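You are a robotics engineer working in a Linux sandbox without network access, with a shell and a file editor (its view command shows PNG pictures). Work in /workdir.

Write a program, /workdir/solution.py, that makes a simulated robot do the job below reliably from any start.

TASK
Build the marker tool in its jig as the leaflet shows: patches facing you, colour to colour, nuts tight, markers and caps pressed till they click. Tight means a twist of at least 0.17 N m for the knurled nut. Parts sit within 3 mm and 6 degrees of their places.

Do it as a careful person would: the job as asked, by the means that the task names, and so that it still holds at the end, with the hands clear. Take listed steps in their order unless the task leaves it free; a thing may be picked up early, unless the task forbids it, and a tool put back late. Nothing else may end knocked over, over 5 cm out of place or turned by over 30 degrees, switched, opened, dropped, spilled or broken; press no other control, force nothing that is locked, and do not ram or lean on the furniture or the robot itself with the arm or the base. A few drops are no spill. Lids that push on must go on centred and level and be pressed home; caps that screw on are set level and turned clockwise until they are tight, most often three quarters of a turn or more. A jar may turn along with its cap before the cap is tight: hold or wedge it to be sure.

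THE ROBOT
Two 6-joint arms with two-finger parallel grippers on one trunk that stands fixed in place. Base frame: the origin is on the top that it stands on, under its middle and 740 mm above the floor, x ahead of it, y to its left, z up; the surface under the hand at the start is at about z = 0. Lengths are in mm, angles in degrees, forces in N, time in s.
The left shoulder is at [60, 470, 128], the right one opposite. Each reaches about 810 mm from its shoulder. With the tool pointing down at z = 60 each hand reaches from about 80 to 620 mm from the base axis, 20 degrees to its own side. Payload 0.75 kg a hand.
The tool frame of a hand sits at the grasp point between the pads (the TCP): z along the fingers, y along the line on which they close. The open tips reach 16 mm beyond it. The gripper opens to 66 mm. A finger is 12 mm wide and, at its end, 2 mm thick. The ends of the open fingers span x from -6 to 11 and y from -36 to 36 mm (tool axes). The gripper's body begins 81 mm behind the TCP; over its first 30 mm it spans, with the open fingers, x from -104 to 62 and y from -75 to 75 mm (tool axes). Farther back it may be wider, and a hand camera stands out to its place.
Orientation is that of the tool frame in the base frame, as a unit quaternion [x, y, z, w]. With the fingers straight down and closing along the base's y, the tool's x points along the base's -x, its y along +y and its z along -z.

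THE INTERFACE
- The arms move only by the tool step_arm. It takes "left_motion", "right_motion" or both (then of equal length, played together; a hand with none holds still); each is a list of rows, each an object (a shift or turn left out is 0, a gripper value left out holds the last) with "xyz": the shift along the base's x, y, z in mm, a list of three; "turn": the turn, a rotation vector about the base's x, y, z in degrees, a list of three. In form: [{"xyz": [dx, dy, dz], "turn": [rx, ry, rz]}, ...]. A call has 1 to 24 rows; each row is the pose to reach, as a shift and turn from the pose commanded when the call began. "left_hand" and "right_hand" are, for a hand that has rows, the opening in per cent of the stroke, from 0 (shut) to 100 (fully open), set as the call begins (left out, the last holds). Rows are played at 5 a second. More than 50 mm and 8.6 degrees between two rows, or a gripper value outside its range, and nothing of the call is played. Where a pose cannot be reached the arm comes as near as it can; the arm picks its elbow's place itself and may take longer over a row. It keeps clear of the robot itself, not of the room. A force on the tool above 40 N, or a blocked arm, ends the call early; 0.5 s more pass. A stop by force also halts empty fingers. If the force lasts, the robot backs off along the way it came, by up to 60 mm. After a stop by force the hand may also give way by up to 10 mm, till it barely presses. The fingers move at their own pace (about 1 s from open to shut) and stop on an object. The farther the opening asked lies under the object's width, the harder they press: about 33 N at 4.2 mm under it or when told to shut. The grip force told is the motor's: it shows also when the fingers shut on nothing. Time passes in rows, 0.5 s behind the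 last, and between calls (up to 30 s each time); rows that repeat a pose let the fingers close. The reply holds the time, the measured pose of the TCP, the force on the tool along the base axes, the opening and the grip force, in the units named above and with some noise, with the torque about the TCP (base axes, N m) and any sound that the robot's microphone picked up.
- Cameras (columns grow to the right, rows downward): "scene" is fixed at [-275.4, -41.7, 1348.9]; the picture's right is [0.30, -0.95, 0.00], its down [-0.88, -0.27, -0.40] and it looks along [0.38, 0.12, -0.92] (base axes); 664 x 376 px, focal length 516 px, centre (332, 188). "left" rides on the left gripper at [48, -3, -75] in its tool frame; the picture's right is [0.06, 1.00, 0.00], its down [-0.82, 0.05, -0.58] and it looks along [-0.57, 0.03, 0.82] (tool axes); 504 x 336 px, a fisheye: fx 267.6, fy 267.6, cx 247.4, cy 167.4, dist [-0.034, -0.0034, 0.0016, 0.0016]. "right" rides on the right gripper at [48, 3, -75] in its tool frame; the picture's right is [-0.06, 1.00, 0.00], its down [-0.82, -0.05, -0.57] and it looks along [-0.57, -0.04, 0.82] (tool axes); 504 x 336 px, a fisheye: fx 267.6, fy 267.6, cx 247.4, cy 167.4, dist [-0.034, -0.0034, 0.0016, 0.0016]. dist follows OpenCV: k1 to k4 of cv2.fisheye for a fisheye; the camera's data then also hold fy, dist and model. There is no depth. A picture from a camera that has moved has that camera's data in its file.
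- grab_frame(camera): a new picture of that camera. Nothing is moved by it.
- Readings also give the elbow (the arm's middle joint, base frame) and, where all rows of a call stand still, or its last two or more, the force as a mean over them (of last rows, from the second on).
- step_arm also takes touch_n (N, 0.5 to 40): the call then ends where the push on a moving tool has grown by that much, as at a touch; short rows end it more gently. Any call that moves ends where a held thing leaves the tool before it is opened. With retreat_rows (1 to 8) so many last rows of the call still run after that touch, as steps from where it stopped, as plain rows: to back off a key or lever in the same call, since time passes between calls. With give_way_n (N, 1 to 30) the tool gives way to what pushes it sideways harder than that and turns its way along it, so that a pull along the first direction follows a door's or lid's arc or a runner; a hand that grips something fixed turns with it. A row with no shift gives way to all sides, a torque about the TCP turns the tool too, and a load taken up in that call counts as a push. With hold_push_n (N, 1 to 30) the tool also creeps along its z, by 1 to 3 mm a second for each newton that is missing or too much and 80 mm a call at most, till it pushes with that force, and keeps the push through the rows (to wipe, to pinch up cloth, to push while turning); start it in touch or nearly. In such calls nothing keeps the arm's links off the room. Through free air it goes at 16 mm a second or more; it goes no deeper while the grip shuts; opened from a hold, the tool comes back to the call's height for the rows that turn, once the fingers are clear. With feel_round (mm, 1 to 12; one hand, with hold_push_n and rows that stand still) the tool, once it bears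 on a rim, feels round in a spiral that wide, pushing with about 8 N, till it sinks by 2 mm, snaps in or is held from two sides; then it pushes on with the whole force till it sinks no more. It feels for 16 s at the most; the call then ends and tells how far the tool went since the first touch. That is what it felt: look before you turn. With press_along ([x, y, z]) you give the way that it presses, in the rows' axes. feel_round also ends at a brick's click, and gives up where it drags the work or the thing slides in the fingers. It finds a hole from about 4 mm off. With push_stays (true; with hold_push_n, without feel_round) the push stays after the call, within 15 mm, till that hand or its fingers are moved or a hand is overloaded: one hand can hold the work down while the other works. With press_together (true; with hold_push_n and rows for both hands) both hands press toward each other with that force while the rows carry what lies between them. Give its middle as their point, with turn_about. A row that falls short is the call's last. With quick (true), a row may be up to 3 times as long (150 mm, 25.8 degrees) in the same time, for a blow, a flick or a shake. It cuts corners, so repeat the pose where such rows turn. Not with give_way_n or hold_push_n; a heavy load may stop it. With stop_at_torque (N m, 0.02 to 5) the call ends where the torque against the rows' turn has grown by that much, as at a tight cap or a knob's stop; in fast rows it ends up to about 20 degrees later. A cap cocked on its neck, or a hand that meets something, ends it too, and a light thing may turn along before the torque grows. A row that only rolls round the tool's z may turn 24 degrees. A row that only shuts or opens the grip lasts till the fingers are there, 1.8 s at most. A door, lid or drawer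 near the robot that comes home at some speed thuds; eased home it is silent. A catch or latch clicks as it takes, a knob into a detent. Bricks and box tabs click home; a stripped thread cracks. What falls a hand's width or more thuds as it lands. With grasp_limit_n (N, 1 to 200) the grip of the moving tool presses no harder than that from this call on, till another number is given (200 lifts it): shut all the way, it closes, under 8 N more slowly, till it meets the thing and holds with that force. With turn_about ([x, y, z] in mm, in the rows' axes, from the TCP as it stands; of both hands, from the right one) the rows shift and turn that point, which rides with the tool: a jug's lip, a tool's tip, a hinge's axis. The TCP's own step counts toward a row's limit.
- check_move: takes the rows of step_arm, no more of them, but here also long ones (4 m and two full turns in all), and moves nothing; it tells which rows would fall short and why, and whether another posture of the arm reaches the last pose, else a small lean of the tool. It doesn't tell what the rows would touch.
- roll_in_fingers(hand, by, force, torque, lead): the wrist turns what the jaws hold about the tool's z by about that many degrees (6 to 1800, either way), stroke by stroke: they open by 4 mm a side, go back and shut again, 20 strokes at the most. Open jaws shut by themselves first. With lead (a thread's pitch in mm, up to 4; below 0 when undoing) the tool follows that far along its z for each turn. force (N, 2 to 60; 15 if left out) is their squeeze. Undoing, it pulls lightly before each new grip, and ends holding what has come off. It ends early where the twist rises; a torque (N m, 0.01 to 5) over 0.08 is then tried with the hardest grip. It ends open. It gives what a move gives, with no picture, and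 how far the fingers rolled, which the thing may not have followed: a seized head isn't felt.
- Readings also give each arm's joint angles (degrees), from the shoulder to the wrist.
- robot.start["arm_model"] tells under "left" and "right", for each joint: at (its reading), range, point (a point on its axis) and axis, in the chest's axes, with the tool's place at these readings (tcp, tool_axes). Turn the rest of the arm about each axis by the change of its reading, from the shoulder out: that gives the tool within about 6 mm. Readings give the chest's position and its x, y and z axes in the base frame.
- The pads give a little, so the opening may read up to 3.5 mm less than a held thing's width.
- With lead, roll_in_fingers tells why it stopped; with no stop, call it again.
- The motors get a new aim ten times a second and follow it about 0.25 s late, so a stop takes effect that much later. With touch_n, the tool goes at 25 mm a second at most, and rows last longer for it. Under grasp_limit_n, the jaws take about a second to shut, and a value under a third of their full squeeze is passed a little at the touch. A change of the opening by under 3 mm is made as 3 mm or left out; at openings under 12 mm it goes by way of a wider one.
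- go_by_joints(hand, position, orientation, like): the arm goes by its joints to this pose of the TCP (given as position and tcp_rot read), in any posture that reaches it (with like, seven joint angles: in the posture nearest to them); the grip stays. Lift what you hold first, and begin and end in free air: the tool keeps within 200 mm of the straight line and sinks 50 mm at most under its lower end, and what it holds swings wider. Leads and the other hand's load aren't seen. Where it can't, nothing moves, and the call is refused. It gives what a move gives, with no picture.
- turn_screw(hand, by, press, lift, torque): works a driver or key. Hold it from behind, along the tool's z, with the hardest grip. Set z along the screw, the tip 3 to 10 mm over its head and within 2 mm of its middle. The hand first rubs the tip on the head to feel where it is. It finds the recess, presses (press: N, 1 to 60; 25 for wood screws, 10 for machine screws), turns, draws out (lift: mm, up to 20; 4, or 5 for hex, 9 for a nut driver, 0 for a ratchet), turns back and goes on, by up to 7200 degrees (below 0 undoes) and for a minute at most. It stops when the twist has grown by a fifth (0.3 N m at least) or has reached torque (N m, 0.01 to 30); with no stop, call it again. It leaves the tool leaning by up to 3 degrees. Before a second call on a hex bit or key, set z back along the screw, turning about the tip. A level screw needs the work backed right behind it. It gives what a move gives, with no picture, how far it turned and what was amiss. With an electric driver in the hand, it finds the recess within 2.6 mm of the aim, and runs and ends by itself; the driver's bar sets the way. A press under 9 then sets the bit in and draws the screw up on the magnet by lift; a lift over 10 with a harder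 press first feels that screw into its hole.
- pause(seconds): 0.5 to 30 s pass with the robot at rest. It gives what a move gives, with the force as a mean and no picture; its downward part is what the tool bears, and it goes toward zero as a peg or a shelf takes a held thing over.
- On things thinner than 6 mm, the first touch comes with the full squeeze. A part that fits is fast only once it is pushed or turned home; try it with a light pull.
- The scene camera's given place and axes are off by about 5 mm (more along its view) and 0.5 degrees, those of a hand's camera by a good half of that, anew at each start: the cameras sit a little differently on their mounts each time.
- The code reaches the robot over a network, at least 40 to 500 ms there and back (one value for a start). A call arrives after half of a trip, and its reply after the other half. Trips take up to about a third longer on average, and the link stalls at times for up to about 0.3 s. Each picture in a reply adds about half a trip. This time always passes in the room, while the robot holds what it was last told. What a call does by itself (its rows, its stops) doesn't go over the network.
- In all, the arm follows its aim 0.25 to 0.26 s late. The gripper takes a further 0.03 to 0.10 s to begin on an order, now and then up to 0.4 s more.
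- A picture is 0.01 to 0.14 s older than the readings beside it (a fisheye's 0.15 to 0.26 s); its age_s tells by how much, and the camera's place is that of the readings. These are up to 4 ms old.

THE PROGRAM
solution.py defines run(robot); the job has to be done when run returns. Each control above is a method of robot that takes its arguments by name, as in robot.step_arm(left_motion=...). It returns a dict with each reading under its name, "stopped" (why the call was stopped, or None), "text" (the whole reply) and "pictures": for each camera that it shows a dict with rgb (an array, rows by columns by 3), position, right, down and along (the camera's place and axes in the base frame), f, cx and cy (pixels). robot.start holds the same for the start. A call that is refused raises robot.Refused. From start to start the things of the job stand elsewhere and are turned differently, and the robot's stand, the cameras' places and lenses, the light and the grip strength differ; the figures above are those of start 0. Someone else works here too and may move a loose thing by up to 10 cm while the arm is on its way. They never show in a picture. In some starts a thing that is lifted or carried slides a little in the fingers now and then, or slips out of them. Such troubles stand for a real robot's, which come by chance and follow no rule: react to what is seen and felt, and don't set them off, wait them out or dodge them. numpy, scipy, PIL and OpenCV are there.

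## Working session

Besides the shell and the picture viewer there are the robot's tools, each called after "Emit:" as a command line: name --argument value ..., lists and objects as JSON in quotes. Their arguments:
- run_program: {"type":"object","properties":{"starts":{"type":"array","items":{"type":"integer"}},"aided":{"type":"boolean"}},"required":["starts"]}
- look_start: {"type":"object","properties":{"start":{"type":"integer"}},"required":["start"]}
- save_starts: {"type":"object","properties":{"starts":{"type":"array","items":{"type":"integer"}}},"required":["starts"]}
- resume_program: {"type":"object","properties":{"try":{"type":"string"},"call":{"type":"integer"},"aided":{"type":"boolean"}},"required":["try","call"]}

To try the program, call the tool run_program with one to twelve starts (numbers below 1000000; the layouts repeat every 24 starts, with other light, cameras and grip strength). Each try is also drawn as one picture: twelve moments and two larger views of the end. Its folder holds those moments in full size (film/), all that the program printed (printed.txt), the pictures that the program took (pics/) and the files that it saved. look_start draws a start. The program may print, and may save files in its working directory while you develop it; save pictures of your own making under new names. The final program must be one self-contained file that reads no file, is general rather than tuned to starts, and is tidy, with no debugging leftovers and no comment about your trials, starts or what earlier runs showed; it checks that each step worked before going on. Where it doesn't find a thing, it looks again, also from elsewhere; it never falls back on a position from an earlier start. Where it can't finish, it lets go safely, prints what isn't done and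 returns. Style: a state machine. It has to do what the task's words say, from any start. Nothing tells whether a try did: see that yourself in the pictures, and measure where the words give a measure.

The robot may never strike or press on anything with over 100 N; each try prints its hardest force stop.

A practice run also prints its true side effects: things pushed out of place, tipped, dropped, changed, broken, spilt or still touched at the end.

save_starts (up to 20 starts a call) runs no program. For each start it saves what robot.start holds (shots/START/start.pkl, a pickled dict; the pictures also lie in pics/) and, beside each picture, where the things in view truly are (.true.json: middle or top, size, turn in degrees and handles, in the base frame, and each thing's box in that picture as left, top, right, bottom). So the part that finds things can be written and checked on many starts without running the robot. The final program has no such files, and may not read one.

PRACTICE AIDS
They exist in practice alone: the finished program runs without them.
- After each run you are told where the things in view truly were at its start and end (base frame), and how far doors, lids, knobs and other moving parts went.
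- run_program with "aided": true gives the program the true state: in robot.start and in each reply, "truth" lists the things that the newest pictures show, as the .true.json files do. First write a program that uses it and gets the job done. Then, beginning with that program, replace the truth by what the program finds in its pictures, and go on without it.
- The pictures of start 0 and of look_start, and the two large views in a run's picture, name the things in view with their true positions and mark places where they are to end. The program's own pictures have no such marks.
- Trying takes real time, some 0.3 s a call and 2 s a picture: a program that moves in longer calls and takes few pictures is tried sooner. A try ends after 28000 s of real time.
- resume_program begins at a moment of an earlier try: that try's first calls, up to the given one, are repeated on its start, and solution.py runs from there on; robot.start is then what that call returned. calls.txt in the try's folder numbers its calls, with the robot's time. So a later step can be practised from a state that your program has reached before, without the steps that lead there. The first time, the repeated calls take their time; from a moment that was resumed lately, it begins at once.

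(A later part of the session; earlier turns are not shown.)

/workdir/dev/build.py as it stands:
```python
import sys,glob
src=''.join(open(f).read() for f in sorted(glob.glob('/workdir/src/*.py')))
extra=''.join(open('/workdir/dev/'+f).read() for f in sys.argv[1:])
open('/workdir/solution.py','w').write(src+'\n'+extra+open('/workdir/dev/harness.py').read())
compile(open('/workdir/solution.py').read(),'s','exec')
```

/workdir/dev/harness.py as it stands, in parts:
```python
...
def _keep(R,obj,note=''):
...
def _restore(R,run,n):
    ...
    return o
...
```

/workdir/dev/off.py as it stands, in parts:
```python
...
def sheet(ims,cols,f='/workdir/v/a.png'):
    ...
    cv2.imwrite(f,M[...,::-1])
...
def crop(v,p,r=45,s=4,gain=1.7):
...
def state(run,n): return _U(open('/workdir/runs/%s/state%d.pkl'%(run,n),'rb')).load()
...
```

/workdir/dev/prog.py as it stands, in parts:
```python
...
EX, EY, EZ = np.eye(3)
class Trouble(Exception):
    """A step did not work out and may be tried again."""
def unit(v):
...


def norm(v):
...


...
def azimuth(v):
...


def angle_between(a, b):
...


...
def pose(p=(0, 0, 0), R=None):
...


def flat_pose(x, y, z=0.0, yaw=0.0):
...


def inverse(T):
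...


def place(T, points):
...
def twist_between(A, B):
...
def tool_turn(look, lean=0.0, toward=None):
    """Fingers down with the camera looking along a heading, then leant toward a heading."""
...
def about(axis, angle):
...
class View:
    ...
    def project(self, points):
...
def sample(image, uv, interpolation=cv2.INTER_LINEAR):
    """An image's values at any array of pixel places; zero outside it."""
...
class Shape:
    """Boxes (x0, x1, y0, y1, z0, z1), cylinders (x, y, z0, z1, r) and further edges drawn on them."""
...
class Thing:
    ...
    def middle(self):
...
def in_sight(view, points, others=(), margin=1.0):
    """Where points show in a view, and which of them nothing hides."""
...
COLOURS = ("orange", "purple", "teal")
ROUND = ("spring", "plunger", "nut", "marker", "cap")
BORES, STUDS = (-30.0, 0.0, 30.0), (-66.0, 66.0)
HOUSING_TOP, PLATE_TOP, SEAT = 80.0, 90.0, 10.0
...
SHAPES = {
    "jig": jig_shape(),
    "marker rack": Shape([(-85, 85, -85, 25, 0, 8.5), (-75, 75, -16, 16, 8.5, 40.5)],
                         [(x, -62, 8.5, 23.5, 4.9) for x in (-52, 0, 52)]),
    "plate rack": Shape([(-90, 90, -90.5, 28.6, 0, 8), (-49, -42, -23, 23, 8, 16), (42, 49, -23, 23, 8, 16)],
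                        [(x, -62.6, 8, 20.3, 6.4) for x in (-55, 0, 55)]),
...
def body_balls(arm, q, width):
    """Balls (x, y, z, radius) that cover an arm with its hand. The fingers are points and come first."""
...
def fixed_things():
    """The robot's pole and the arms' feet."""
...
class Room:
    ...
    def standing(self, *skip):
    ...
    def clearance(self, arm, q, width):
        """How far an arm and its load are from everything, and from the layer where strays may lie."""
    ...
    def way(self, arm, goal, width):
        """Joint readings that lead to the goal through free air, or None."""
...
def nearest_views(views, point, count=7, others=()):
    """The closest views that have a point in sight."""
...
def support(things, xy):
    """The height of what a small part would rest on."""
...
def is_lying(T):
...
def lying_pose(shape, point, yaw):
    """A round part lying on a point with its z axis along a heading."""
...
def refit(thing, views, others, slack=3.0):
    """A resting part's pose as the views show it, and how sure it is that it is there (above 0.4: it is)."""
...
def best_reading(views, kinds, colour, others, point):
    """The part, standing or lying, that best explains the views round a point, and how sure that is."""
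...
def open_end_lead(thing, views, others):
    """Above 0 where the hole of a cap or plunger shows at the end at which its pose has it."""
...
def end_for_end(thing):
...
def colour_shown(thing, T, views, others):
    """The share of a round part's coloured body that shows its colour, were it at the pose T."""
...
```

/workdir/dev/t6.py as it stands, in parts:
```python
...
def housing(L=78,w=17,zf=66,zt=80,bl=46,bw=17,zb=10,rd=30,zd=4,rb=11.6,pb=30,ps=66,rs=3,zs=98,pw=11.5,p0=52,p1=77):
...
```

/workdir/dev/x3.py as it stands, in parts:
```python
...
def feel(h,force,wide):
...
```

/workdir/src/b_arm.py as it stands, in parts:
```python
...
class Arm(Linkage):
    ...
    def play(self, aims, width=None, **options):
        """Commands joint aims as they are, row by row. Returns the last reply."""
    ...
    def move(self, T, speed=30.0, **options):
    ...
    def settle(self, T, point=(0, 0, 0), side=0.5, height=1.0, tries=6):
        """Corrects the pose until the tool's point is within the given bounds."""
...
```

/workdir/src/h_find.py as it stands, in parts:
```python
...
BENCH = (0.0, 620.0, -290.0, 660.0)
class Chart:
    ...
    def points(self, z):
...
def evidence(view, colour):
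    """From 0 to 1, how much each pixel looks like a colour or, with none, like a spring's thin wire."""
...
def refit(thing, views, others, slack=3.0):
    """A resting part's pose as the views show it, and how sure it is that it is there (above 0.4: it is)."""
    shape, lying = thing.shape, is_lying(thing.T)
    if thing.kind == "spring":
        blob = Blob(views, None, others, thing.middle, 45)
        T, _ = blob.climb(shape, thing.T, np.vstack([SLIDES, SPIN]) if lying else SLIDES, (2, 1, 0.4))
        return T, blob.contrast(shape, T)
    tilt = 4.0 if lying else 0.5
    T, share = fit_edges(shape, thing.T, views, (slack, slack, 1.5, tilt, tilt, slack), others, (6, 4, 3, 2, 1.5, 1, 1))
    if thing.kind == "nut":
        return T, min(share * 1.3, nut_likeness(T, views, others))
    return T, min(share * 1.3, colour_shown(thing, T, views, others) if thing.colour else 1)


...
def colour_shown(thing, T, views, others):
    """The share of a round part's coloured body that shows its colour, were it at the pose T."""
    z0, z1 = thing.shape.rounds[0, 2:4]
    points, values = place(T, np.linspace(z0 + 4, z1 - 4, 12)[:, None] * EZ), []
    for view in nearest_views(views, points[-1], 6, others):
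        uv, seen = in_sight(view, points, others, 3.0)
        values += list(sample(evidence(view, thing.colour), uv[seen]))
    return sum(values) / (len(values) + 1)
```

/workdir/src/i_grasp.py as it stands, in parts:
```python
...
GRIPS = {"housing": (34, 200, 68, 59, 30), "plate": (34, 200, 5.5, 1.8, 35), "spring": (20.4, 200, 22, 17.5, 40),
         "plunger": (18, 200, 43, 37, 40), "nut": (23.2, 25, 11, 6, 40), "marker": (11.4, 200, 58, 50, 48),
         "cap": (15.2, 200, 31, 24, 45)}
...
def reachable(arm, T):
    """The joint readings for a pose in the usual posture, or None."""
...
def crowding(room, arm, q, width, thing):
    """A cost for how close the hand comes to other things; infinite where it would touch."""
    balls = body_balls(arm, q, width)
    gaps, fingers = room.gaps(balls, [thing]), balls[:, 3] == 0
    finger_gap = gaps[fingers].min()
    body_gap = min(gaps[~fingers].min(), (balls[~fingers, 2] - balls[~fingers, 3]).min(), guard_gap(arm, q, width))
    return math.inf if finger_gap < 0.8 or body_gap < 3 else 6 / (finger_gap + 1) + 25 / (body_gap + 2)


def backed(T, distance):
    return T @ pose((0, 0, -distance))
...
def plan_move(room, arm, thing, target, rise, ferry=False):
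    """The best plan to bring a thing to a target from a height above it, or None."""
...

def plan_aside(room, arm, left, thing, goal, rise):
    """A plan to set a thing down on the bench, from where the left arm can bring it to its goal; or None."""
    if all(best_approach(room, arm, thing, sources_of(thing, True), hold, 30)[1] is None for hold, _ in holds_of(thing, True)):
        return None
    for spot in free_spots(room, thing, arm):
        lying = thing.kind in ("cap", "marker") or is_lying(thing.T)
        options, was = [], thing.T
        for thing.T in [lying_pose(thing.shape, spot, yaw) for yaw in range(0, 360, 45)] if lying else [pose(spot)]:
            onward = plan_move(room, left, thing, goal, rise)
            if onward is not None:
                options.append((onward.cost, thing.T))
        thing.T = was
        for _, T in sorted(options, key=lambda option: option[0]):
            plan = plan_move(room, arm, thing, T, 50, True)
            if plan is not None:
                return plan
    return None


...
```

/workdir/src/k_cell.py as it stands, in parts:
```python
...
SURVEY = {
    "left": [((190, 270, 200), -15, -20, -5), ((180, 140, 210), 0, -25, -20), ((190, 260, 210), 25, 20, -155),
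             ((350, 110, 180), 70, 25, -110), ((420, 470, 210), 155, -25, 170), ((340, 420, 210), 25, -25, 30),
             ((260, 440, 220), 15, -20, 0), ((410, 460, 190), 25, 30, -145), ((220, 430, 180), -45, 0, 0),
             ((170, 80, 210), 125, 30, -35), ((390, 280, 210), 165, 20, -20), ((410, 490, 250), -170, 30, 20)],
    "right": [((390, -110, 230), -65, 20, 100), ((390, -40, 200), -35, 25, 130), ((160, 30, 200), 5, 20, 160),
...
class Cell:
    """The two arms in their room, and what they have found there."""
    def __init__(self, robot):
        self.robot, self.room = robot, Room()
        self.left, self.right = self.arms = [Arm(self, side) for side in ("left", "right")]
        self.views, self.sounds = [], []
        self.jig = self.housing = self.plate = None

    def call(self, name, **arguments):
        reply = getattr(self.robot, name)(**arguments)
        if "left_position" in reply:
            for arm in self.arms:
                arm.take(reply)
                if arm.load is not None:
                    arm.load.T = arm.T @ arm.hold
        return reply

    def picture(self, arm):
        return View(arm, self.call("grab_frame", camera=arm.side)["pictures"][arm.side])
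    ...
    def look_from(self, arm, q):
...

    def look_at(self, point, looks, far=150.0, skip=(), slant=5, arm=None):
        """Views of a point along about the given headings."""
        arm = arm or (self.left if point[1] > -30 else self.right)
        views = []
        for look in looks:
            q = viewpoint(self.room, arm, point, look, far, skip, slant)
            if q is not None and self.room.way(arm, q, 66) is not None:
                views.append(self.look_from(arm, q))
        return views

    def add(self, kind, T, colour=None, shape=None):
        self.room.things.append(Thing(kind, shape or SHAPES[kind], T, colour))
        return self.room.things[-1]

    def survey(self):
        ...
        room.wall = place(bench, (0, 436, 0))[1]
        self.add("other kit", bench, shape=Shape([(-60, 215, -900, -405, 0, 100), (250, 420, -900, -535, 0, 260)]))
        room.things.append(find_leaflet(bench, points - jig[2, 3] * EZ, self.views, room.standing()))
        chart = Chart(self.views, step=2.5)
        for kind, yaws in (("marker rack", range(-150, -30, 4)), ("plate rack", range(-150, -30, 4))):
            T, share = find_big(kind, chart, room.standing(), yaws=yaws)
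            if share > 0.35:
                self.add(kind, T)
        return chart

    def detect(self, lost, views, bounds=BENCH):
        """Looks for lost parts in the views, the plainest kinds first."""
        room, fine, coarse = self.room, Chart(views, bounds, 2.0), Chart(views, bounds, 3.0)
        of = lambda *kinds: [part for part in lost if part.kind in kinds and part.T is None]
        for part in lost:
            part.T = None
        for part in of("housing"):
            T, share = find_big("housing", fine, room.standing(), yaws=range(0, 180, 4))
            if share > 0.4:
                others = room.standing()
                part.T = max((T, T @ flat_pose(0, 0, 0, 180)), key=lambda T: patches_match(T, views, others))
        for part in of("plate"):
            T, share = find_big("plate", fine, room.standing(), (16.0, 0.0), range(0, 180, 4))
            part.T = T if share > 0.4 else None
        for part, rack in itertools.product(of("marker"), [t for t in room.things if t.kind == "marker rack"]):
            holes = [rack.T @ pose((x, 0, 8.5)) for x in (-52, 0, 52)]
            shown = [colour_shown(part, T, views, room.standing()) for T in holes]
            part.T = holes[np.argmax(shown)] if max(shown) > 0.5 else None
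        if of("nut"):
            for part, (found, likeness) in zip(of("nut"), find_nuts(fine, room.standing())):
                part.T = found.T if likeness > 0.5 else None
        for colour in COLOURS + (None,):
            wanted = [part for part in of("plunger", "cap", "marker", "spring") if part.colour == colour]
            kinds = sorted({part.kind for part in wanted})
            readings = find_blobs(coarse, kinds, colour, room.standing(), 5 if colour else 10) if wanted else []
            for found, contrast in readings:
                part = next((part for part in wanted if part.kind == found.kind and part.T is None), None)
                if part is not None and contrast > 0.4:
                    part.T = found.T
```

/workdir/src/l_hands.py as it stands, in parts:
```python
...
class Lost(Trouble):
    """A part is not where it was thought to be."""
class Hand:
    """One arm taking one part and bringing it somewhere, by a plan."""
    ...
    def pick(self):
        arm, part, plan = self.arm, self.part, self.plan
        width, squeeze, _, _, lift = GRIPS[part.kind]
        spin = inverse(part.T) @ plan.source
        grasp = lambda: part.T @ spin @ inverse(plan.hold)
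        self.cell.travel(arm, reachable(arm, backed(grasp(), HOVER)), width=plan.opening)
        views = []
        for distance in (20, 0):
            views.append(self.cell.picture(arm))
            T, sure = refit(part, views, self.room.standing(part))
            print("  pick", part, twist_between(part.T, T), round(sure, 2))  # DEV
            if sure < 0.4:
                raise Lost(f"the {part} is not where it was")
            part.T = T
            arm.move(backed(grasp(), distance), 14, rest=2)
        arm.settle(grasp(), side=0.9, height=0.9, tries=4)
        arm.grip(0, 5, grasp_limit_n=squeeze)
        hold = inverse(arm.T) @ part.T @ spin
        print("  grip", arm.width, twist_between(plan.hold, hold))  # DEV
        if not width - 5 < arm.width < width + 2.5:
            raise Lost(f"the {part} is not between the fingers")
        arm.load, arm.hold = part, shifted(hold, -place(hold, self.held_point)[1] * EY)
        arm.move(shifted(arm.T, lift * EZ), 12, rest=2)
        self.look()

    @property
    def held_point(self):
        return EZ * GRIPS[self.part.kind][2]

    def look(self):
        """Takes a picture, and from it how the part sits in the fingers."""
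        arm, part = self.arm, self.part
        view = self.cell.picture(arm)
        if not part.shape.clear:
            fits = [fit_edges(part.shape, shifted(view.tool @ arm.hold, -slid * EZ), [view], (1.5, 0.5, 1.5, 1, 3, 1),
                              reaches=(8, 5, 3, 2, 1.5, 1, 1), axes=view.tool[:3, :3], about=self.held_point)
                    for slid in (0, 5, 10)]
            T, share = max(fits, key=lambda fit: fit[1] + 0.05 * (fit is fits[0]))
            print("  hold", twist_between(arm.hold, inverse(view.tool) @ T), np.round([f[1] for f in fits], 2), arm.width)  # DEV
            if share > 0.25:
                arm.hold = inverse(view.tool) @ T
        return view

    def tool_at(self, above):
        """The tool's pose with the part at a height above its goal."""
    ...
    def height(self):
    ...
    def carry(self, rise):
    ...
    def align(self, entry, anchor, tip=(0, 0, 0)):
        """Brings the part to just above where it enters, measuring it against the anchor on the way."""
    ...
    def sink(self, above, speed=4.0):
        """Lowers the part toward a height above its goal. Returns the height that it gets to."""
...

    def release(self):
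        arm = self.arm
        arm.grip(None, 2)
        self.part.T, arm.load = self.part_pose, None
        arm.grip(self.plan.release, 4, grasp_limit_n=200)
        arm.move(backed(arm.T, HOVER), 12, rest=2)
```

Emit:
run_program --starts '[26]' --aided true

```text
start 26: the program ran to its end; ended at 187 s after 84 calls; force stops 0; side effects: none; picture: runs/020_start26/film.png
truly, at the start (base frame, mm): tool housing middle [402.0, 161.0, 49.0], turned 169.0 degrees; retaining plate middle [393.0, 430.0, 21.0], turned -67.0 degrees; coil spring middle [171.0, 155.0, 15.0], turned 155.0 degrees; orange plunger middle [528.0, 539.0, 25.0], turned 155.0 degrees; coil spring middle [173.0, 358.0, 15.0], turned 122.0 degrees; purple plunger middle [120.0, 267.0, 25.0], turned 130.0 degrees; coil spring middle [516.0, 466.0, 15.0], turned 14.0 degrees; teal plunger middle [439.0, 243.0, 25.0], turned -77.0 degrees; orange marker middle [405.0, -19.0, 69.0], turned 96.0 degrees; orange marker cap middle [258.0, -62.0, 8.0], turned 118.0 degrees; purple marker middle [411.0, -70.0, 69.0], turned 96.0 degrees; purple marker cap middle [308.0, 66.0, 8.0], turned -36.0 degrees; teal marker middle [399.0, 33.0, 69.0], turned 96.0 degrees; teal marker cap middle [105.0, 3.0, 8.0], turned 72.0 degrees; knurled nut middle [204.0, 58.0, 8.0], turned -116.0 degrees; knurled nut middle [430.0, -145.0, 8.0], turned 127.0 degrees
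truly, at the end (base frame, mm): tool housing middle [270.0, 215.0, 59.0], turned -90.0 degrees; retaining plate middle [393.0, 430.0, 21.0], turned -67.0 degrees; coil spring middle [171.0, 155.0, 15.0], turned 155.0 degrees; orange plunger middle [528.0, 539.0, 25.0], turned 155.0 degrees; coil spring middle [173.0, 358.0, 15.0], turned 122.0 degrees; purple plunger middle [120.0, 267.0, 25.0], turned 130.0 degrees; coil spring middle [586.0, 515.0, 15.0], turned 15.0 degrees; teal plunger middle [439.0, 243.0, 25.0], turned -77.0 degrees; orange marker middle [405.0, -19.0, 69.0], turned 96.0 degrees; orange marker cap middle [258.0, -62.0, 8.0], turned 118.0 degrees; purple marker middle [411.0, -70.0, 69.0], turned 96.0 degrees; purple marker cap middle [308.0, 66.0, 8.0], turned -36.0 degrees; teal marker middle [399.0, 33.0, 69.0], turned 96.0 degrees; teal marker cap middle [105.0, 3.0, 8.0], turned 72.0 degrees; knurled nut middle [204.0, 58.0, 8.0], turned -116.0 degrees; knurled nut middle [430.0, -145.0, 8.0], turned 127.0 degrees
576 425 [12 13 20 11 27 27 11 37 36 33 17 34 17 22 17 10 22 20 21 18] [0.06 0.08 0.07 0.02 0.02 0.02]
649 560 [10 14 19 20 31 36 19 43 50 44 27 53 23 30 24 18 23 26 24 26] [0.08 0.1  0.1  0.02 0.03 0.02]
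[('housing', array([401., 157.,  49.])), ('plate', array([394., 426.,  21.])), ('nut', array([ 426., -149.,    8.])), ('nut', array([202.,  55.,   9.])), ('spring', array([516., 460.,  15.])), ('spring', array([171., 152.,  15.])), ('spring', array([173., 355.,  15.])), ('orange plunger', array([530., 534.,  25.])), ('purple plunger', array([120., 265.,  26.])), ('teal plunger', array([438., 238.,  26.])), ('orange marker', array([402., -23.,  68.])), ('purple marker', None), ('teal marker', array([397.,  29.,  68.])), ('orange cap', array([255., -65.,   7.])), ('purple cap', array([306.,  62.,   8.])), ('teal cap', array([102.,   2.,   7.]))]
[43 t=78] found
housing cost 4.2 lean 0.0
  pick housing [ 0.72 -0.34 -0.18 -0.67  0.19  0.23] 0.97
  pick housing [-0.13 -0.16  0.05 -0.11 -0.01 -0.06] 0.95
  grip 33.2 [-0.52  1.12 -0.34 -0.4  -0.31  0.4 ]
  hold [ 0.83  0.51 -0.25  0.02  0.22 -0.12] [0.76 0.76 0.76] 33.2
  hold [ 0.2   0.65  0.03 -0.46  0.09 -0.02] [0.81 0.8  0.8 ] 33.2
  anchor [-0.39 -0.04 -0.08  0.01  0.01 -0.13] 0.79
  hold [-0.33  0.06  0.14 -0.06 -0.2  -0.1 ] [0.8  0.8  0.79] 33.2
  anchor [-0.57  0.54  0.24  0.02 -0.   -0.17] 0.78
  aligned True [ 0.3   0.18 12.97] [ 0.04 -0.18  0.06]
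  sink 3 [ 0.04 -0.07  2.68  0.22 -0.04  0.02] [ 0.7 -1.5  5.4] None None
  sink -3 [ 0.47 -0.45  0.01 -0.02 -0.28  0.12] [ 1.8 -1.1 15.4] None None
[ 0.19  0.6   0.88  0.03 -0.18 -0.17] 0.8587458260272207
[78 t=170] housing
inspect spring [551.  485.   10.2] -0.0008440987942338607
spring cost 21.9 lean 65.0
  pick spring [ 0.83  3.05  0.    0.    0.   -6.  ] 0.05
Traceback (most recent call last):
  File "solution.py", line 1790, in run
    try: _run0(R)
         ~~~~~^^^
  File "solution.py", line 1739, in run
    h=fetch(c,p,H.T@pose((x,0,80-15)),45); h.align(15,H); h.sink(9,3)
  File "solution.py", line 1727, in fetch
    h=Hand(c,p,plan); h.pick(); h.carry(rise); return h
                      ~~~~~~^^
  File "solution.py", line 1637, in pick
    raise Lost(f"the {part} is not where it was")
<run_path>.Lost: the spring is not where it was

real 130 s cpu 42 s
```

```bash
cd /workdir; cat > dev/t30.py <<'E'
from off import *
c=state('020_start26',43); room=c.room
p=[p for p in c.parts if p.kind=='marker' and p.colour=='purple'][0]; rack=[t for t in room.things if t.kind=='marker rack'][0]
holes=[rack.T@pose((x,0,8.5)) for x in(-52,0,52)]
others=[t for t in room.standing() if t.kind not in ROUND]
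for col in COLOURS:
    q=Thing('marker',SHAPES['marker'],None,col); print(col,[round(colour_shown(q,T,c.views,others),2) for T in holes])
ims=[]
for v in nearest_views(c.views,place(holes[2],(0,0,80)),6,others)+nearest_views(c.views,place(holes[0],(0,0,80)),6,others):
    A,M=crop(v,place(holes[1],(0,0,60)),80,2); ims.append(A)
    for T in holes:
        for u in v.project(place(T,np.linspace(4,80,12)[:,None]*EZ)): cv2.circle(A,tuple(int(x) for x in M@np.r_[u,1]),1,(255,0,0),-1)
print([T[:3,3] for T in holes],[a.cast for a in c.arms])
sheet(ims,4)
E
cd dev; python3 t30.py
```

```text
orange [np.float32(0.0), np.float32(0.74), np.float32(0.0)]
purple [np.float32(0.0), np.float32(0.0), np.float32(0.47)]
teal [np.float32(0.78), np.float32(0.0), np.float32(0.0)]
[array([396.92,  28.78,   7.44]), array([402.27, -22.94,   7.21]), array([407.62, -74.66,   6.99])] [array([ 0.04, -0.1 ], dtype=float32), array([ 0.07, -0.11], dtype=float32)]
```

View /workdir/v/a.png

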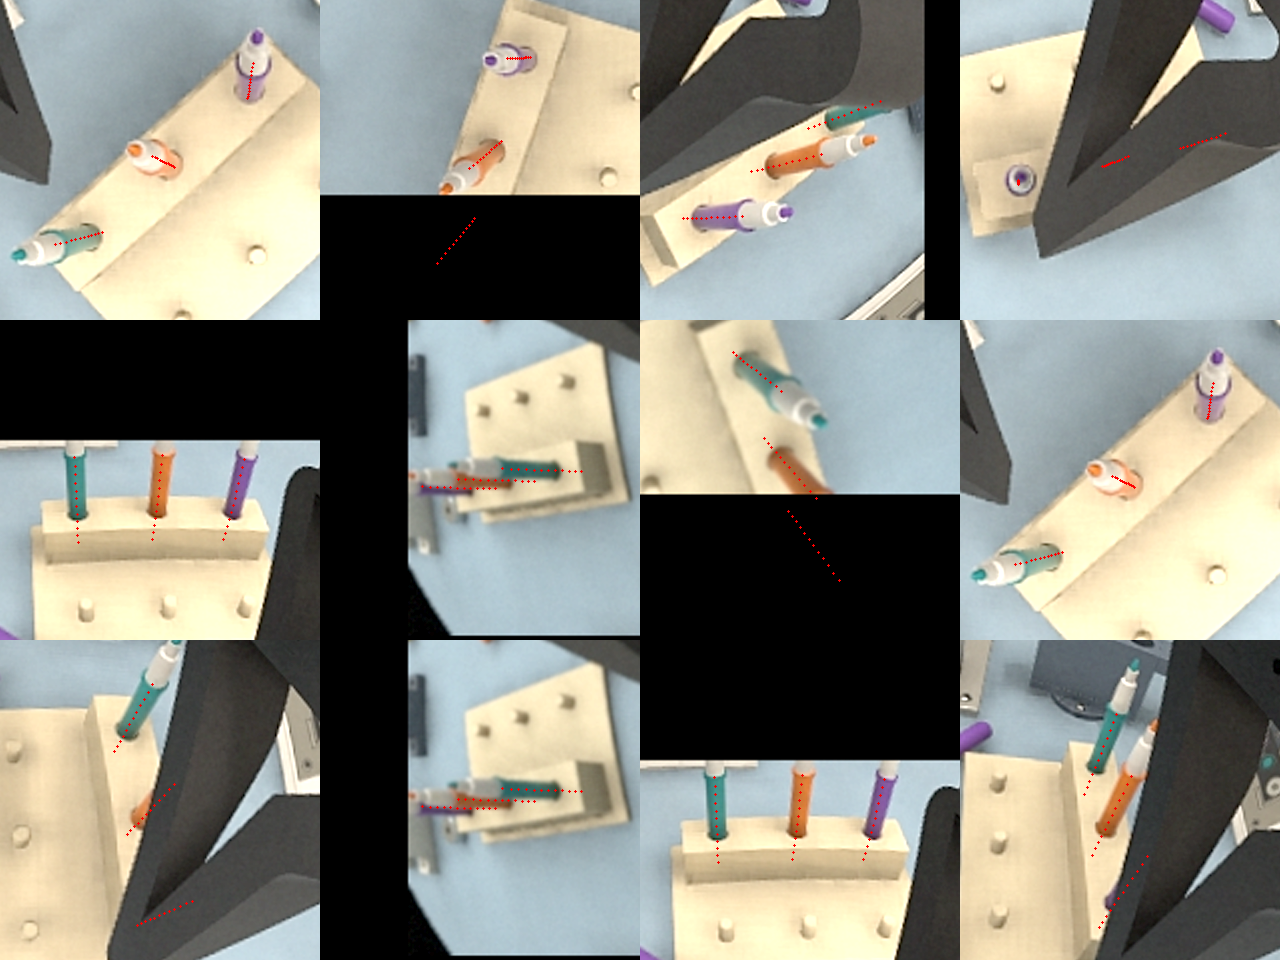

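```bash
cd /workdir; python3 - <<'E'
s=open('src/h_find.py').read()
s=s.replace('''    points, values = place(T, np.linspace(z0 + 4, z1 - 4, 12)[:, None] * EZ), []
    for view in nearest_views(views, points[-1], 6, others):
        uv, seen = in_sight(view, points, others, 3.0)
        values += list(sample(evidence(view, thing.colour), uv[seen]))
    return sum(values) / (len(values) + 1)
''','''    points, total, count = place(T, np.linspace(z0 + 4, z1 - 4, 12)[:, None] * EZ), 0.0, 0.2
    for view in nearest_views(views, points[-1], 6, others):
        uv, seen = in_sight(view, points, others, 3.0)
        sideways = 1 - (unit(view.eye - points[-1]) @ T[:3, 2]) ** 2
        total += sideways * sample(evidence(view, thing.colour), uv[seen]).sum()
        count += sideways * seen.sum()
    return total / count
''')
s=s.replace("return T, min(share * 1.3, colour_shown(thing, T, views, others) if thing.colour else 1)","return T, min(share * 1.3, 1.5 * colour_shown(thing, T, views, others) if thing.colour else 1)")
open('src/h_find.py','w').write(s)
s=open('src/k_cell.py').read()
s=s.replace("if max(shown) > 0.5 else","if max(shown) > 0.3 else")
s=s.replace('''        for arm in self.arms:
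            for point, *turns in SURVEY[arm.side]:
                q = reachable(arm, pose(point, tool_turn(*turns)))
                if room.way(arm, q, 66) is not None:
                    self.views.append(self.look_from(arm, q))
        room.things = room.standing(*unknown)
''','''        try:
            self.views = self.look_over()
        finally:
            room.things = [t for t in room.things if t not in unknown]
''')
s=s.replace('''    def add(self''','''    def look_over(self):
        """Views of the whole bench, with both hands."""
        views = []
        for arm in self.arms:
            for point, *turns in SURVEY[arm.side]:
                for lift in (0, 50):
                    q = reachable(arm, pose(point + lift * EZ, tool_turn(*turns)))
                    if q is not None and self.room.clearance(arm, q, 66) > 5 and self.room.way(arm, q, 66) is not None:
                        views.append(self.look_from(arm, q))
                        break
        return views

    def add(self''')
s=s.replace("def detect(self, lost, views, bounds=BENCH):","def detect(self, lost, views, bounds=BENCH, blanks=()):")
s=s.replace('''"""Looks for lost parts in the views, the plainest kinds first."""''','''"""Looks for lost parts in the views, the plainest kinds first. Blanks are places known to be empty."""''')
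s=s.replace('''                if part is not None and contrast > 0.4:
''','''                if part is not None and contrast > 0.4 and all(norm(found.middle - p) > 15 for p in blanks):
''')
s=s.replace("        return chart\n","")
open('src/k_cell.py','w').write(s)
E
cat > dev/t31.py <<'E'
from off import *
c=state('020_start26',43); room=c.room
room.things=fixed_things()
c.add("bench", pose(), shape=Shape([(30, 600, -700, 600, 0, 135)])); c.add("leaflet", pose((455, 200, 0), about(1, 30)), shape=Shape([(0, 10, -260, 260, 0, 330)])); room.wall=595
for arm in c.arms:
    arm.fix[:]=0
    print([round(room.clearance(arm,reachable(arm,pose(p,tool_turn(*t))),66)) for p,*t in SURVEY[arm.side]])
E
cd dev; python3 t30.py; python3 t31.py
```

```text
orange [np.float64(0.0), np.float64(0.9), np.float64(0.0)]
purple [np.float64(0.0), np.float64(0.0), np.float64(0.65)]
teal [np.float64(0.91), np.float64(0.0), np.float64(0.0)]
[array([396.92,  28.78,   7.44]), array([402.27, -22.94,   7.21]), array([407.62, -74.66,   6.99])] [array([ 0.04, -0.1 ], dtype=float32), array([ 0.07, -0.11], dtype=float32)]
[28, 40, 14, 30, 37, 40, 40, 29, 25, 38, 40, 40]
[40, 40, 40, 40, 38, 38, 40, 40]
```

```bash
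cd /workdir; python3 - <<'E'
s=open('src/i_grasp.py').read()
s=s.replace('''    balls = body_balls(arm, q, width)
    gaps, fingers = room.gaps(balls, [thing]), balls[:, 3] == 0
    finger_gap = gaps[fingers].min()
''','''    balls = body_balls(arm, q, width)
    fingers, floor = balls[:, 3] == 0, support(room.standing(), balls[:, :2])
    if (balls[:, 2] - floor).min() < -1:
        return math.inf
    balls[:, 2] = np.maximum(balls[:, 2], floor + 3)
    gaps = room.gaps(balls, [thing])
    finger_gap = gaps[fingers].min()
''')
s=s.replace('''def plan_aside(''','''def resting_poses(thing, spot, lying):
    if lying:
        return [lying_pose(thing.shape, spot, yaw) for yaw in range(0, 360, 45)]
    return [flat_pose(*spot, yaw) for yaw in ((0,) if thing.kind in ROUND else range(0, 360, 45))]


def plan_aside(''')
s=s.replace('''        lying = thing.kind in ("cap", "marker") or is_lying(thing.T)
        options, was = [], thing.T
        for thing.T in [lying_pose(thing.shape, spot, yaw) for yaw in range(0, 360, 45)] if lying else [pose(spot)]:
''','''        options, was = [], thing.T
        for thing.T in resting_poses(thing, spot, thing.kind in ("cap", "marker") or is_lying(was)):
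''')
open('src/i_grasp.py','w').write(s)
s=open('src/l_hands.py').read()
s=s.replace('''        arm, part = self.arm, self.part
        view = self.cell.picture(arm)
        if not part''','''        arm, part = self.arm, self.part
        view = self.cell.picture(arm)
        if not self.holding:
            raise Lost(f"the {part} has left the fingers")
        if not part''')
s=s.replace('''        if not width - 5 < arm.width < width + 2.5:
''','''        if not self.holding:
''')
s=s.replace("        width, squeeze, _, _, lift = GRIPS[part.kind]\n","        _, squeeze, _, _, lift = GRIPS[part.kind]\n")
s=s.replace('''    @property
    def held_point''','''    @property
    def holding(self):
        return self.arm.opening == 0 and -5 < self.arm.width - GRIPS[self.part.kind][0] < 2.5

    @property
    def held_point''')
s=s.replace('''    def release(self):''','''    def feel(self, force, wide):
        """Presses the part down, feeling round for the way in."""
        reply = self.arm.play([self.arm.aim_q] * 2, hold_push_n=force, feel_round=wide, press_along=[0, 0, -1])
        print("  feel", twist_between(self.goal, self.part_pose), (reply["stopped"] or "")[:150], reply.get("sound"))  # DEV
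        return self.height

    def insert(self, entry, force=5):
        """Takes the part from just above its entry down to its goal."""
        self.sink(entry - 6, 3)
        for wide in (3, 5):
            if self.arm.force[2] > 8 and self.height > entry - 7:
                self.feel(force, wide)
        if self.height > entry - 4:
            raise Trouble(f"the {self.part} does not go in")
        if self.height > 1:
            self.sink(0)

    def set_down(self):
        self.carry(50)
        self.arm.move(self.tool_at(12), 14, rest=2)
        self.look()
        self.arm.settle(self.tool_at(5), side=2, height=1.5, tries=2)
        self.sink(-0.3, 3)
        self.release()

    def release(self):''')
open('src/l_hands.py','w').write(s)
E
cat > src/m_job.py <<'E'


# ------------------------------------------------------------------- the job

# For each kind: its height in the housing when let go, how far above that it enters, and its carrying height.
FITS = {"housing": (0, 10, 90), "spring": (64.5, 15.5, 45), "plunger": (58, 22, 55), "plate": (80, 25, 55),
        "nut": (90, 9, 40), "marker": (70, 30, 60), "cap": (150, 40, 65)}
MOST_TROUBLES = 9


class Step:
    """A part, and where along the housing it belongs."""

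    def __init__(self, part, x=0.0):
        self.part, self.x = part, x
        self.done, self.troubles, self.blanks = False, 0, []


class Job:
    """The state machine. Each state is a method that returns the next one."""

    def __init__(self, robot):
        self.cell = cell = Cell(robot)
        self.room = cell.room
        coloured = lambda kind: [Step(cell.add(kind, None, colour), x) for colour, x in zip(COLOURS, BORES)][::-1]
        self.steps = ([Step(cell.add("housing", None))] + [Step(cell.add("spring", None), x) for x in BORES]
                      + coloured("plunger") + [Step(cell.add("plate", None))]
                      + [Step(cell.add("nut", None), x) for x in STUDS] + coloured("marker") + coloured("cap"))
        self.housing = self.steps[0].part
        self.step = self.hand = self.last_seen = None
        self.aside = False

    def run(self, state=None):
        state = state or self.survey
        for _ in range(40 * len(self.steps)):
            try:
                state = state()
            except (Trouble, self.cell.robot.Refused) as trouble:
                print(f"trouble: {trouble}")
                state = self.recover(trouble)
            if state is None:
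                break
        undone = [str(step.part) for step in self.steps if not step.done]
        print("not done: " + ", ".join(undone) if undone else "the marker tool is built")

    @property
    def part(self):
        return self.step.part

    @property
    def goal(self):
        frame = self.housing.T if self.steps[0].done else self.cell.jig.T @ pose(SEAT * EZ)
        return frame @ pose((self.step.x, 0, FITS[self.part.kind][0]))

    def survey(self):
        self.cell.survey()
        self.cell.detect([step.part for step in self.steps], self.cell.views)
        print([(str(s.part), None if s.part.T is None else s.part.middle.round().tolist()) for s in self.steps if s.part.T is None or s.part.kind == "spring"])  # DEV
        return self.choose

    def choose(self):
        _keep(self.cell.robot, self, str(self.step and self.step.part))  # DEV
        pending = [step for step in self.steps if not step.done]
        if not pending:
            return self.finish
        in_the_way = [step for step in pending[1:] if pending[0].part is self.housing and self.on_jig(step.part)]
        self.step, self.aside = (in_the_way + pending)[0], bool(in_the_way)
        if _STOP(self): return None  # DEV
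        return self.search if self.part.T is None else self.inspect

    def on_jig(self, part):
        return part.T is not None and np.all(np.abs(place(inverse(self.cell.jig.T), part.middle)[:2]) < (105, 50))

    def search(self):
        """Looks for the part round where it was last seen, then all over the bench."""
        cell, part, point = self.cell, self.part, self.last_seen
        self.last_seen = None
        if point is not None:
            out = azimuth(point - cell.arm_for(point).shoulder)
            views = cell.look_at(point * (1, 1, 0), out + np.array([-80, -25, 25, 80]), 230, self.room.things)
            cell.detect([part], views, (point[0] - 140, point[0] + 140, point[1] - 140, point[1] + 140), self.step.blanks)
        if part.T is None:
            cell.detect([part], cell.look_over(), blanks=self.step.blanks)
        if part.T is None:
            raise Trouble(f"the {part} was not found")
        print("  found", part, part.middle)  # DEV
        return self.choose

    def inspect(self):
        """Looks closely at a spring, which shows faintly, and at the ends of a part that lies."""
        part = self.part
        if part.kind == "spring":
            point = np.r_[part.middle[:2], support(self.room.standing(), part.middle[:2])]
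            out = azimuth(point - self.cell.arm_for(point).shoulder)
            views = self.cell.look_at(part.middle, (out - 50, out + 50), skip=[part], slant=22)
            found, sure = best_reading(views, ("spring",), None, self.room.standing(part), point)
            print("  inspect", part, found.middle, is_lying(found.T), len(views), round(sure, 2))  # DEV
            if sure < 0.4:
                self.step.blanks.append(part.middle)
                raise Lost("there is no spring where one was thought to be")
            part.T = found.T
        elif is_lying(part.T):
            views = self.cell.look_at(part.middle, azimuth(part.axis) + np.array([0, 180]), skip=[part], slant=22)
            T, sure = refit(part, views, self.room.standing(part))
            if sure < 0.4:
                raise Lost(f"the {part} is not where it was")
            part.T = T
            print("  inspect", part, len(views), round(sure, 2), open_end_lead(part, views, self.room.standing(part)))  # DEV
            if part.kind != "marker" and open_end_lead(part, views, self.room.standing(part)) < 0:
                part.T = end_for_end(part)
        return self.plan

    def plan(self):
        """Plans to bring the part to its place or, failing that, to where the left arm can get at it."""
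        cell, part, rise = self.cell, self.part, FITS[self.part.kind][2]
        plan = None if self.aside else plan_move(self.room, cell.left, part, self.goal, rise)
        self.aside = plan is None
        for arm in sorted(cell.arms, key=lambda arm: norm(part.middle - arm.shoulder)):
            plan = plan or plan_aside(self.room, arm, cell.left, part, self.goal, rise)
        if plan is None:
            raise Trouble(f"there is no way to take the {part}")
        print(part, plan.arm.side, "aside" * self.aside, "cost %.1f lean %.0f" % (plan.cost, angle_between(plan.hold[:3, 2], -EZ)), plan.opening, plan.release)  # DEV
        self.hand = Hand(cell, part, plan)
        return self.pick

    def pick(self):
        self.hand.pick()
        return self.set_aside if self.aside else self.fit

    def set_aside(self):
        self.hand.set_down()
        self.aside = False
        return self.choose

    def fit(self):
        hand, kind = self.hand, self.part.kind
        _, entry, rise = FITS[kind]
        hand.carry(rise)
        if kind == "housing":
            hand.align(entry, self.cell.jig, (0, 0, 65))
            hand.sink(3)
            hand.sink(-3)
        else:
            hand.align(entry, self.housing)
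            if _STOP(self, "aligned"): return None  # DEV
            hand.insert(entry)
        hand.release()
        return self.check

    def check(self):
        cell, part = self.cell, self.part
        if part is self.housing:
            part.T = self.goal
            views = cell.look_at(part.middle + 30 * EZ, (-50, 50), 170, self.room.things, 22)
            T, sure = refit(part, views, self.room.standing(part))
            print("  check", twist_between(part.T, T), sure)  # DEV
            part.T = T
        else:
            cell.picture(cell.left)
            if part.kind == "spring":
                part.T = None
        self.step.done = True
        return self.choose

    def recover(self, trouble):
        if self.step is None:
            return self.finish
        self.step.troubles += 1
        if self.step.troubles > MOST_TROUBLES:
            return self.finish
        if isinstance(trouble, Lost):
            self.last_seen, self.part.T = self.part.middle, None
            return self.search
        return None

    def finish(self):
        return None


def run(robot):
    Job(robot).run()
E
python3 - <<'E'
s=open('/workdir/src/k_cell.py').read()
s=s.replace('''    def look_at(self, point, looks, far=150.0, skip=(), slant=5, arm=None):
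        """Views of a point along about the given headings."""
        arm = arm or (self.left if point[1] > -30 else self.right)
        views = []
''','''    def arm_for(self, point):
        return self.left if point[1] > -30 else self.right

    def look_at(self, point, looks, far=150.0, skip=(), slant=5):
        """Views of a point along about the given headings."""
        arm, views = self.arm_for(point), []
''')
s=s.replace("        self.jig = self.housing = self.plate = None\n","        self.jig = None\n")
open('/workdir/src/k_cell.py','w').write(s)
E
cat > dev/x4.py <<'E'
_LIMIT=900
def _STOP(job,where=None): return job.part.kind=='plate'
def run(robot):
    c=_restore(robot,'020_start26',78); job=Job(robot); job.cell=c; job.room=c.room; job.housing=c.housing; pool=list(c.parts)
    for st in job.steps:
        st.part=[p for p in pool if p.kind==st.part.kind and p.colour==st.part.colour][0]; pool.remove(st.part)
    job.steps[0].done=True; job.run(job.choose)
    c.look_at(c.housing.middle+30*EZ,(-50,50),150,c.room.things,22); _keep(robot,job,'plungers')
E
python3 dev/build.py x4.py
```

```text
(no output)
```

Emit:
resume_program --try "020_start26" --call 78 --aided true

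```text
start 26: the program ran to its end; ended at 485 s after 164 calls; force stops 0; side effects: head plunger teal is still touched; picture: runs/021_start26/film.png
truly, at the start (base frame, mm): tool housing middle [402.0, 161.0, 49.0], turned 169.0 degrees; retaining plate middle [393.0, 430.0, 21.0], turned -67.0 degrees; coil spring middle [171.0, 155.0, 15.0], turned 155.0 degrees; orange plunger middle [528.0, 539.0, 25.0], turned 155.0 degrees; coil spring middle [173.0, 358.0, 15.0], turned 122.0 degrees; purple plunger middle [120.0, 267.0, 25.0], turned 130.0 degrees; coil spring middle [516.0, 466.0, 15.0], turned 14.0 degrees; teal plunger middle [439.0, 243.0, 25.0], turned -77.0 degrees; orange marker middle [405.0, -19.0, 69.0], turned 96.0 degrees; orange marker cap middle [258.0, -62.0, 8.0], turned 118.0 degrees; purple marker middle [411.0, -70.0, 69.0], turned 96.0 degrees; purple marker cap middle [308.0, 66.0, 8.0], turned -36.0 degrees; teal marker middle [399.0, 33.0, 69.0], turned 96.0 degrees; teal marker cap middle [105.0, 3.0, 8.0], turned 72.0 degrees; knurled nut middle [204.0, 58.0, 8.0], turned -116.0 degrees; knurled nut middle [430.0, -145.0, 8.0], turned 127.0 degrees
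truly, at the end (base frame, mm): tool housing middle [270.0, 215.0, 59.0], turned -90.0 degrees; retaining plate middle [393.0, 430.0, 21.0], turned -67.0 degrees; orange plunger middle [528.0, 539.0, 25.0], turned 155.0 degrees; purple plunger middle [120.0, 267.0, 25.0], turned 130.0 degrees; teal plunger middle [237.0, 173.0, 155.0], turned 2.0 degrees; orange marker middle [405.0, -19.0, 69.0], turned 96.0 degrees; orange marker cap middle [258.0, -62.0, 8.0], turned 118.0 degrees; purple marker middle [411.0, -70.0, 69.0], turned 96.0 degrees; purple marker cap middle [308.0, 66.0, 8.0], turned -36.0 degrees; teal marker middle [399.0, 33.0, 69.0], turned 96.0 degrees; teal marker cap middle [105.0, 3.0, 8.0], turned 72.0 degrees; knurled nut middle [204.0, 58.0, 8.0], turned -116.0 degrees; knurled nut middle [430.0, -145.0, 8.0], turned 127.0 degrees; clamp bar middle [368.0, -541.0, 8.0], turned -91.0 degrees; contour slice middle [325.0, -310.0, 31.0], turned -91.0 degrees; clamp bar middle [416.0, -549.0, 8.0], turned -89.0 degrees
[ 2.1   4.61  2.32 -0.74  0.2  -0.09] stopped in row 2 (left hand): it sank and bears again, or is held from two sides; the commanded pose is now the measured one None
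  sink 0 [ 2.3   3.47  1.7   0.87 -0.59  0.13] [-8.8 13.9  0.1] None None
[142 t=301] spring
  inspect spring [170. 153.  15.] False 2 0.69
spring left  cost 4.9 lean 0 40.4 40.4
  pick spring [ 0.6 -0.4  0.   0.   0.   0. ] 0.73
  pick spring [-0.4  0.   0.   0.   0.   0. ] 0.76
  grip 19.6 [ 1.7  -2.52  2.06  0.28  0.28  0.05]
  anchor [ 0.94 -0.93 -0.29  0.01  0.08 -0.1 ] 0.65
  anchor [ 0.94 -1.   -0.72  0.04  0.08 -0.08] 0.65
  aligned True [ 0.27  0.08 18.22] [-0.01  0.08  0.03]
  sink 9.5 [-0.11  0.05  9.24 -0.    0.07 -0.01] [ 1.7 -1.   5. ] None None
  sink 0 [-0.19 -0.38 -0.73  0.01  0.06  0.03] [ 1.2 -0.6  5.2] None None
[171 t=352] spring
  inspect spring [173. 356.  15.] False 2 0.67
spring left  cost 5.9 lean 0 40.4 40.4
  pick spring [1.4 0.  0.  0.  0.  0. ] 0.69
  pick spring [-0.4  0.   0.   0.   0.   0. ] 0.74
  grip 19.6 [-0.29 -0.67 -0.58 -0.01 -0.16 -0.21]
  anchor [ 1.25 -1.21 -0.52  0.06  0.15 -0.12] 0.67
  anchor [ 1.04 -0.87 -0.48  0.06  0.14 -0.22] 0.66
  aligned False [-2.6  -1.51 17.09] [ 0.2   0.12 -0.4 ]
  sink 9.5 [-2.39 -3.77 14.21 -0.12 -0.04 -0.87] [ 1.  -1.6 19.6] None None
  feel [-1.12 -0.45 11.32 -0.04  0.33 -1.66]  None
  feel [ 1.73  5.61  5.33 -0.29  0.23 -1.47] stopped in row 2 (left hand): it sank and bears again, or is held from two sides; the commanded pose is now the measured one None
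  sink 0 [ 1.96 -0.11  3.78  0.76 -0.79  0.54] [-10.9  14.9   4.3] None None
[210 t=437] spring
teal plunger left  cost 3.7 lean 0 38 38
  pick teal plunger [ 0.63  0.79 -1.15 -0.03 -0.22 -0.03] 0.88
  pick teal plunger [ 0.02 -0.1  -0.73 -0.11  0.12 -0.02] 0.9
  grip 16.4 [ 1.1   1.32 -0.71 -0.1   0.09  0.04]
  hold [-1.12  0.61 -0.11  0.17 -0.24  0.  ] [0.75 0.64 0.33] 16.4
  hold [ 0.37 -0.07  0.09  0.14  0.59 -0.  ] [0.68 0.67 0.37] 16.4
  anchor [ 0.67 -0.39 -0.37  0.   -0.06 -0.03] 0.72
  hold [ 0.04  0.04  0.   -0.04  0.07  0.  ] [0.68 0.68 0.35] 16.4
  anchor [ 0.74 -0.48 -0.18  0.01 -0.03 -0.02] 0.67
  aligned False [-0.91 -0.44 26.65] [-0.23 -0.07 -0.14]
  sink 16 [-1.43 -0.37 19.66 -0.32 -0.28 -0.11] [ 0.6 -1.6  4.2] None None
trouble: the teal plunger does not go in
not done: teal plunger, purple plunger, orange plunger, plate, nut, nut, teal marker, purple marker, orange marker, teal cap, purple cap, orange cap
[242 t=485] plungers
real 183 s cpu 16 s
```

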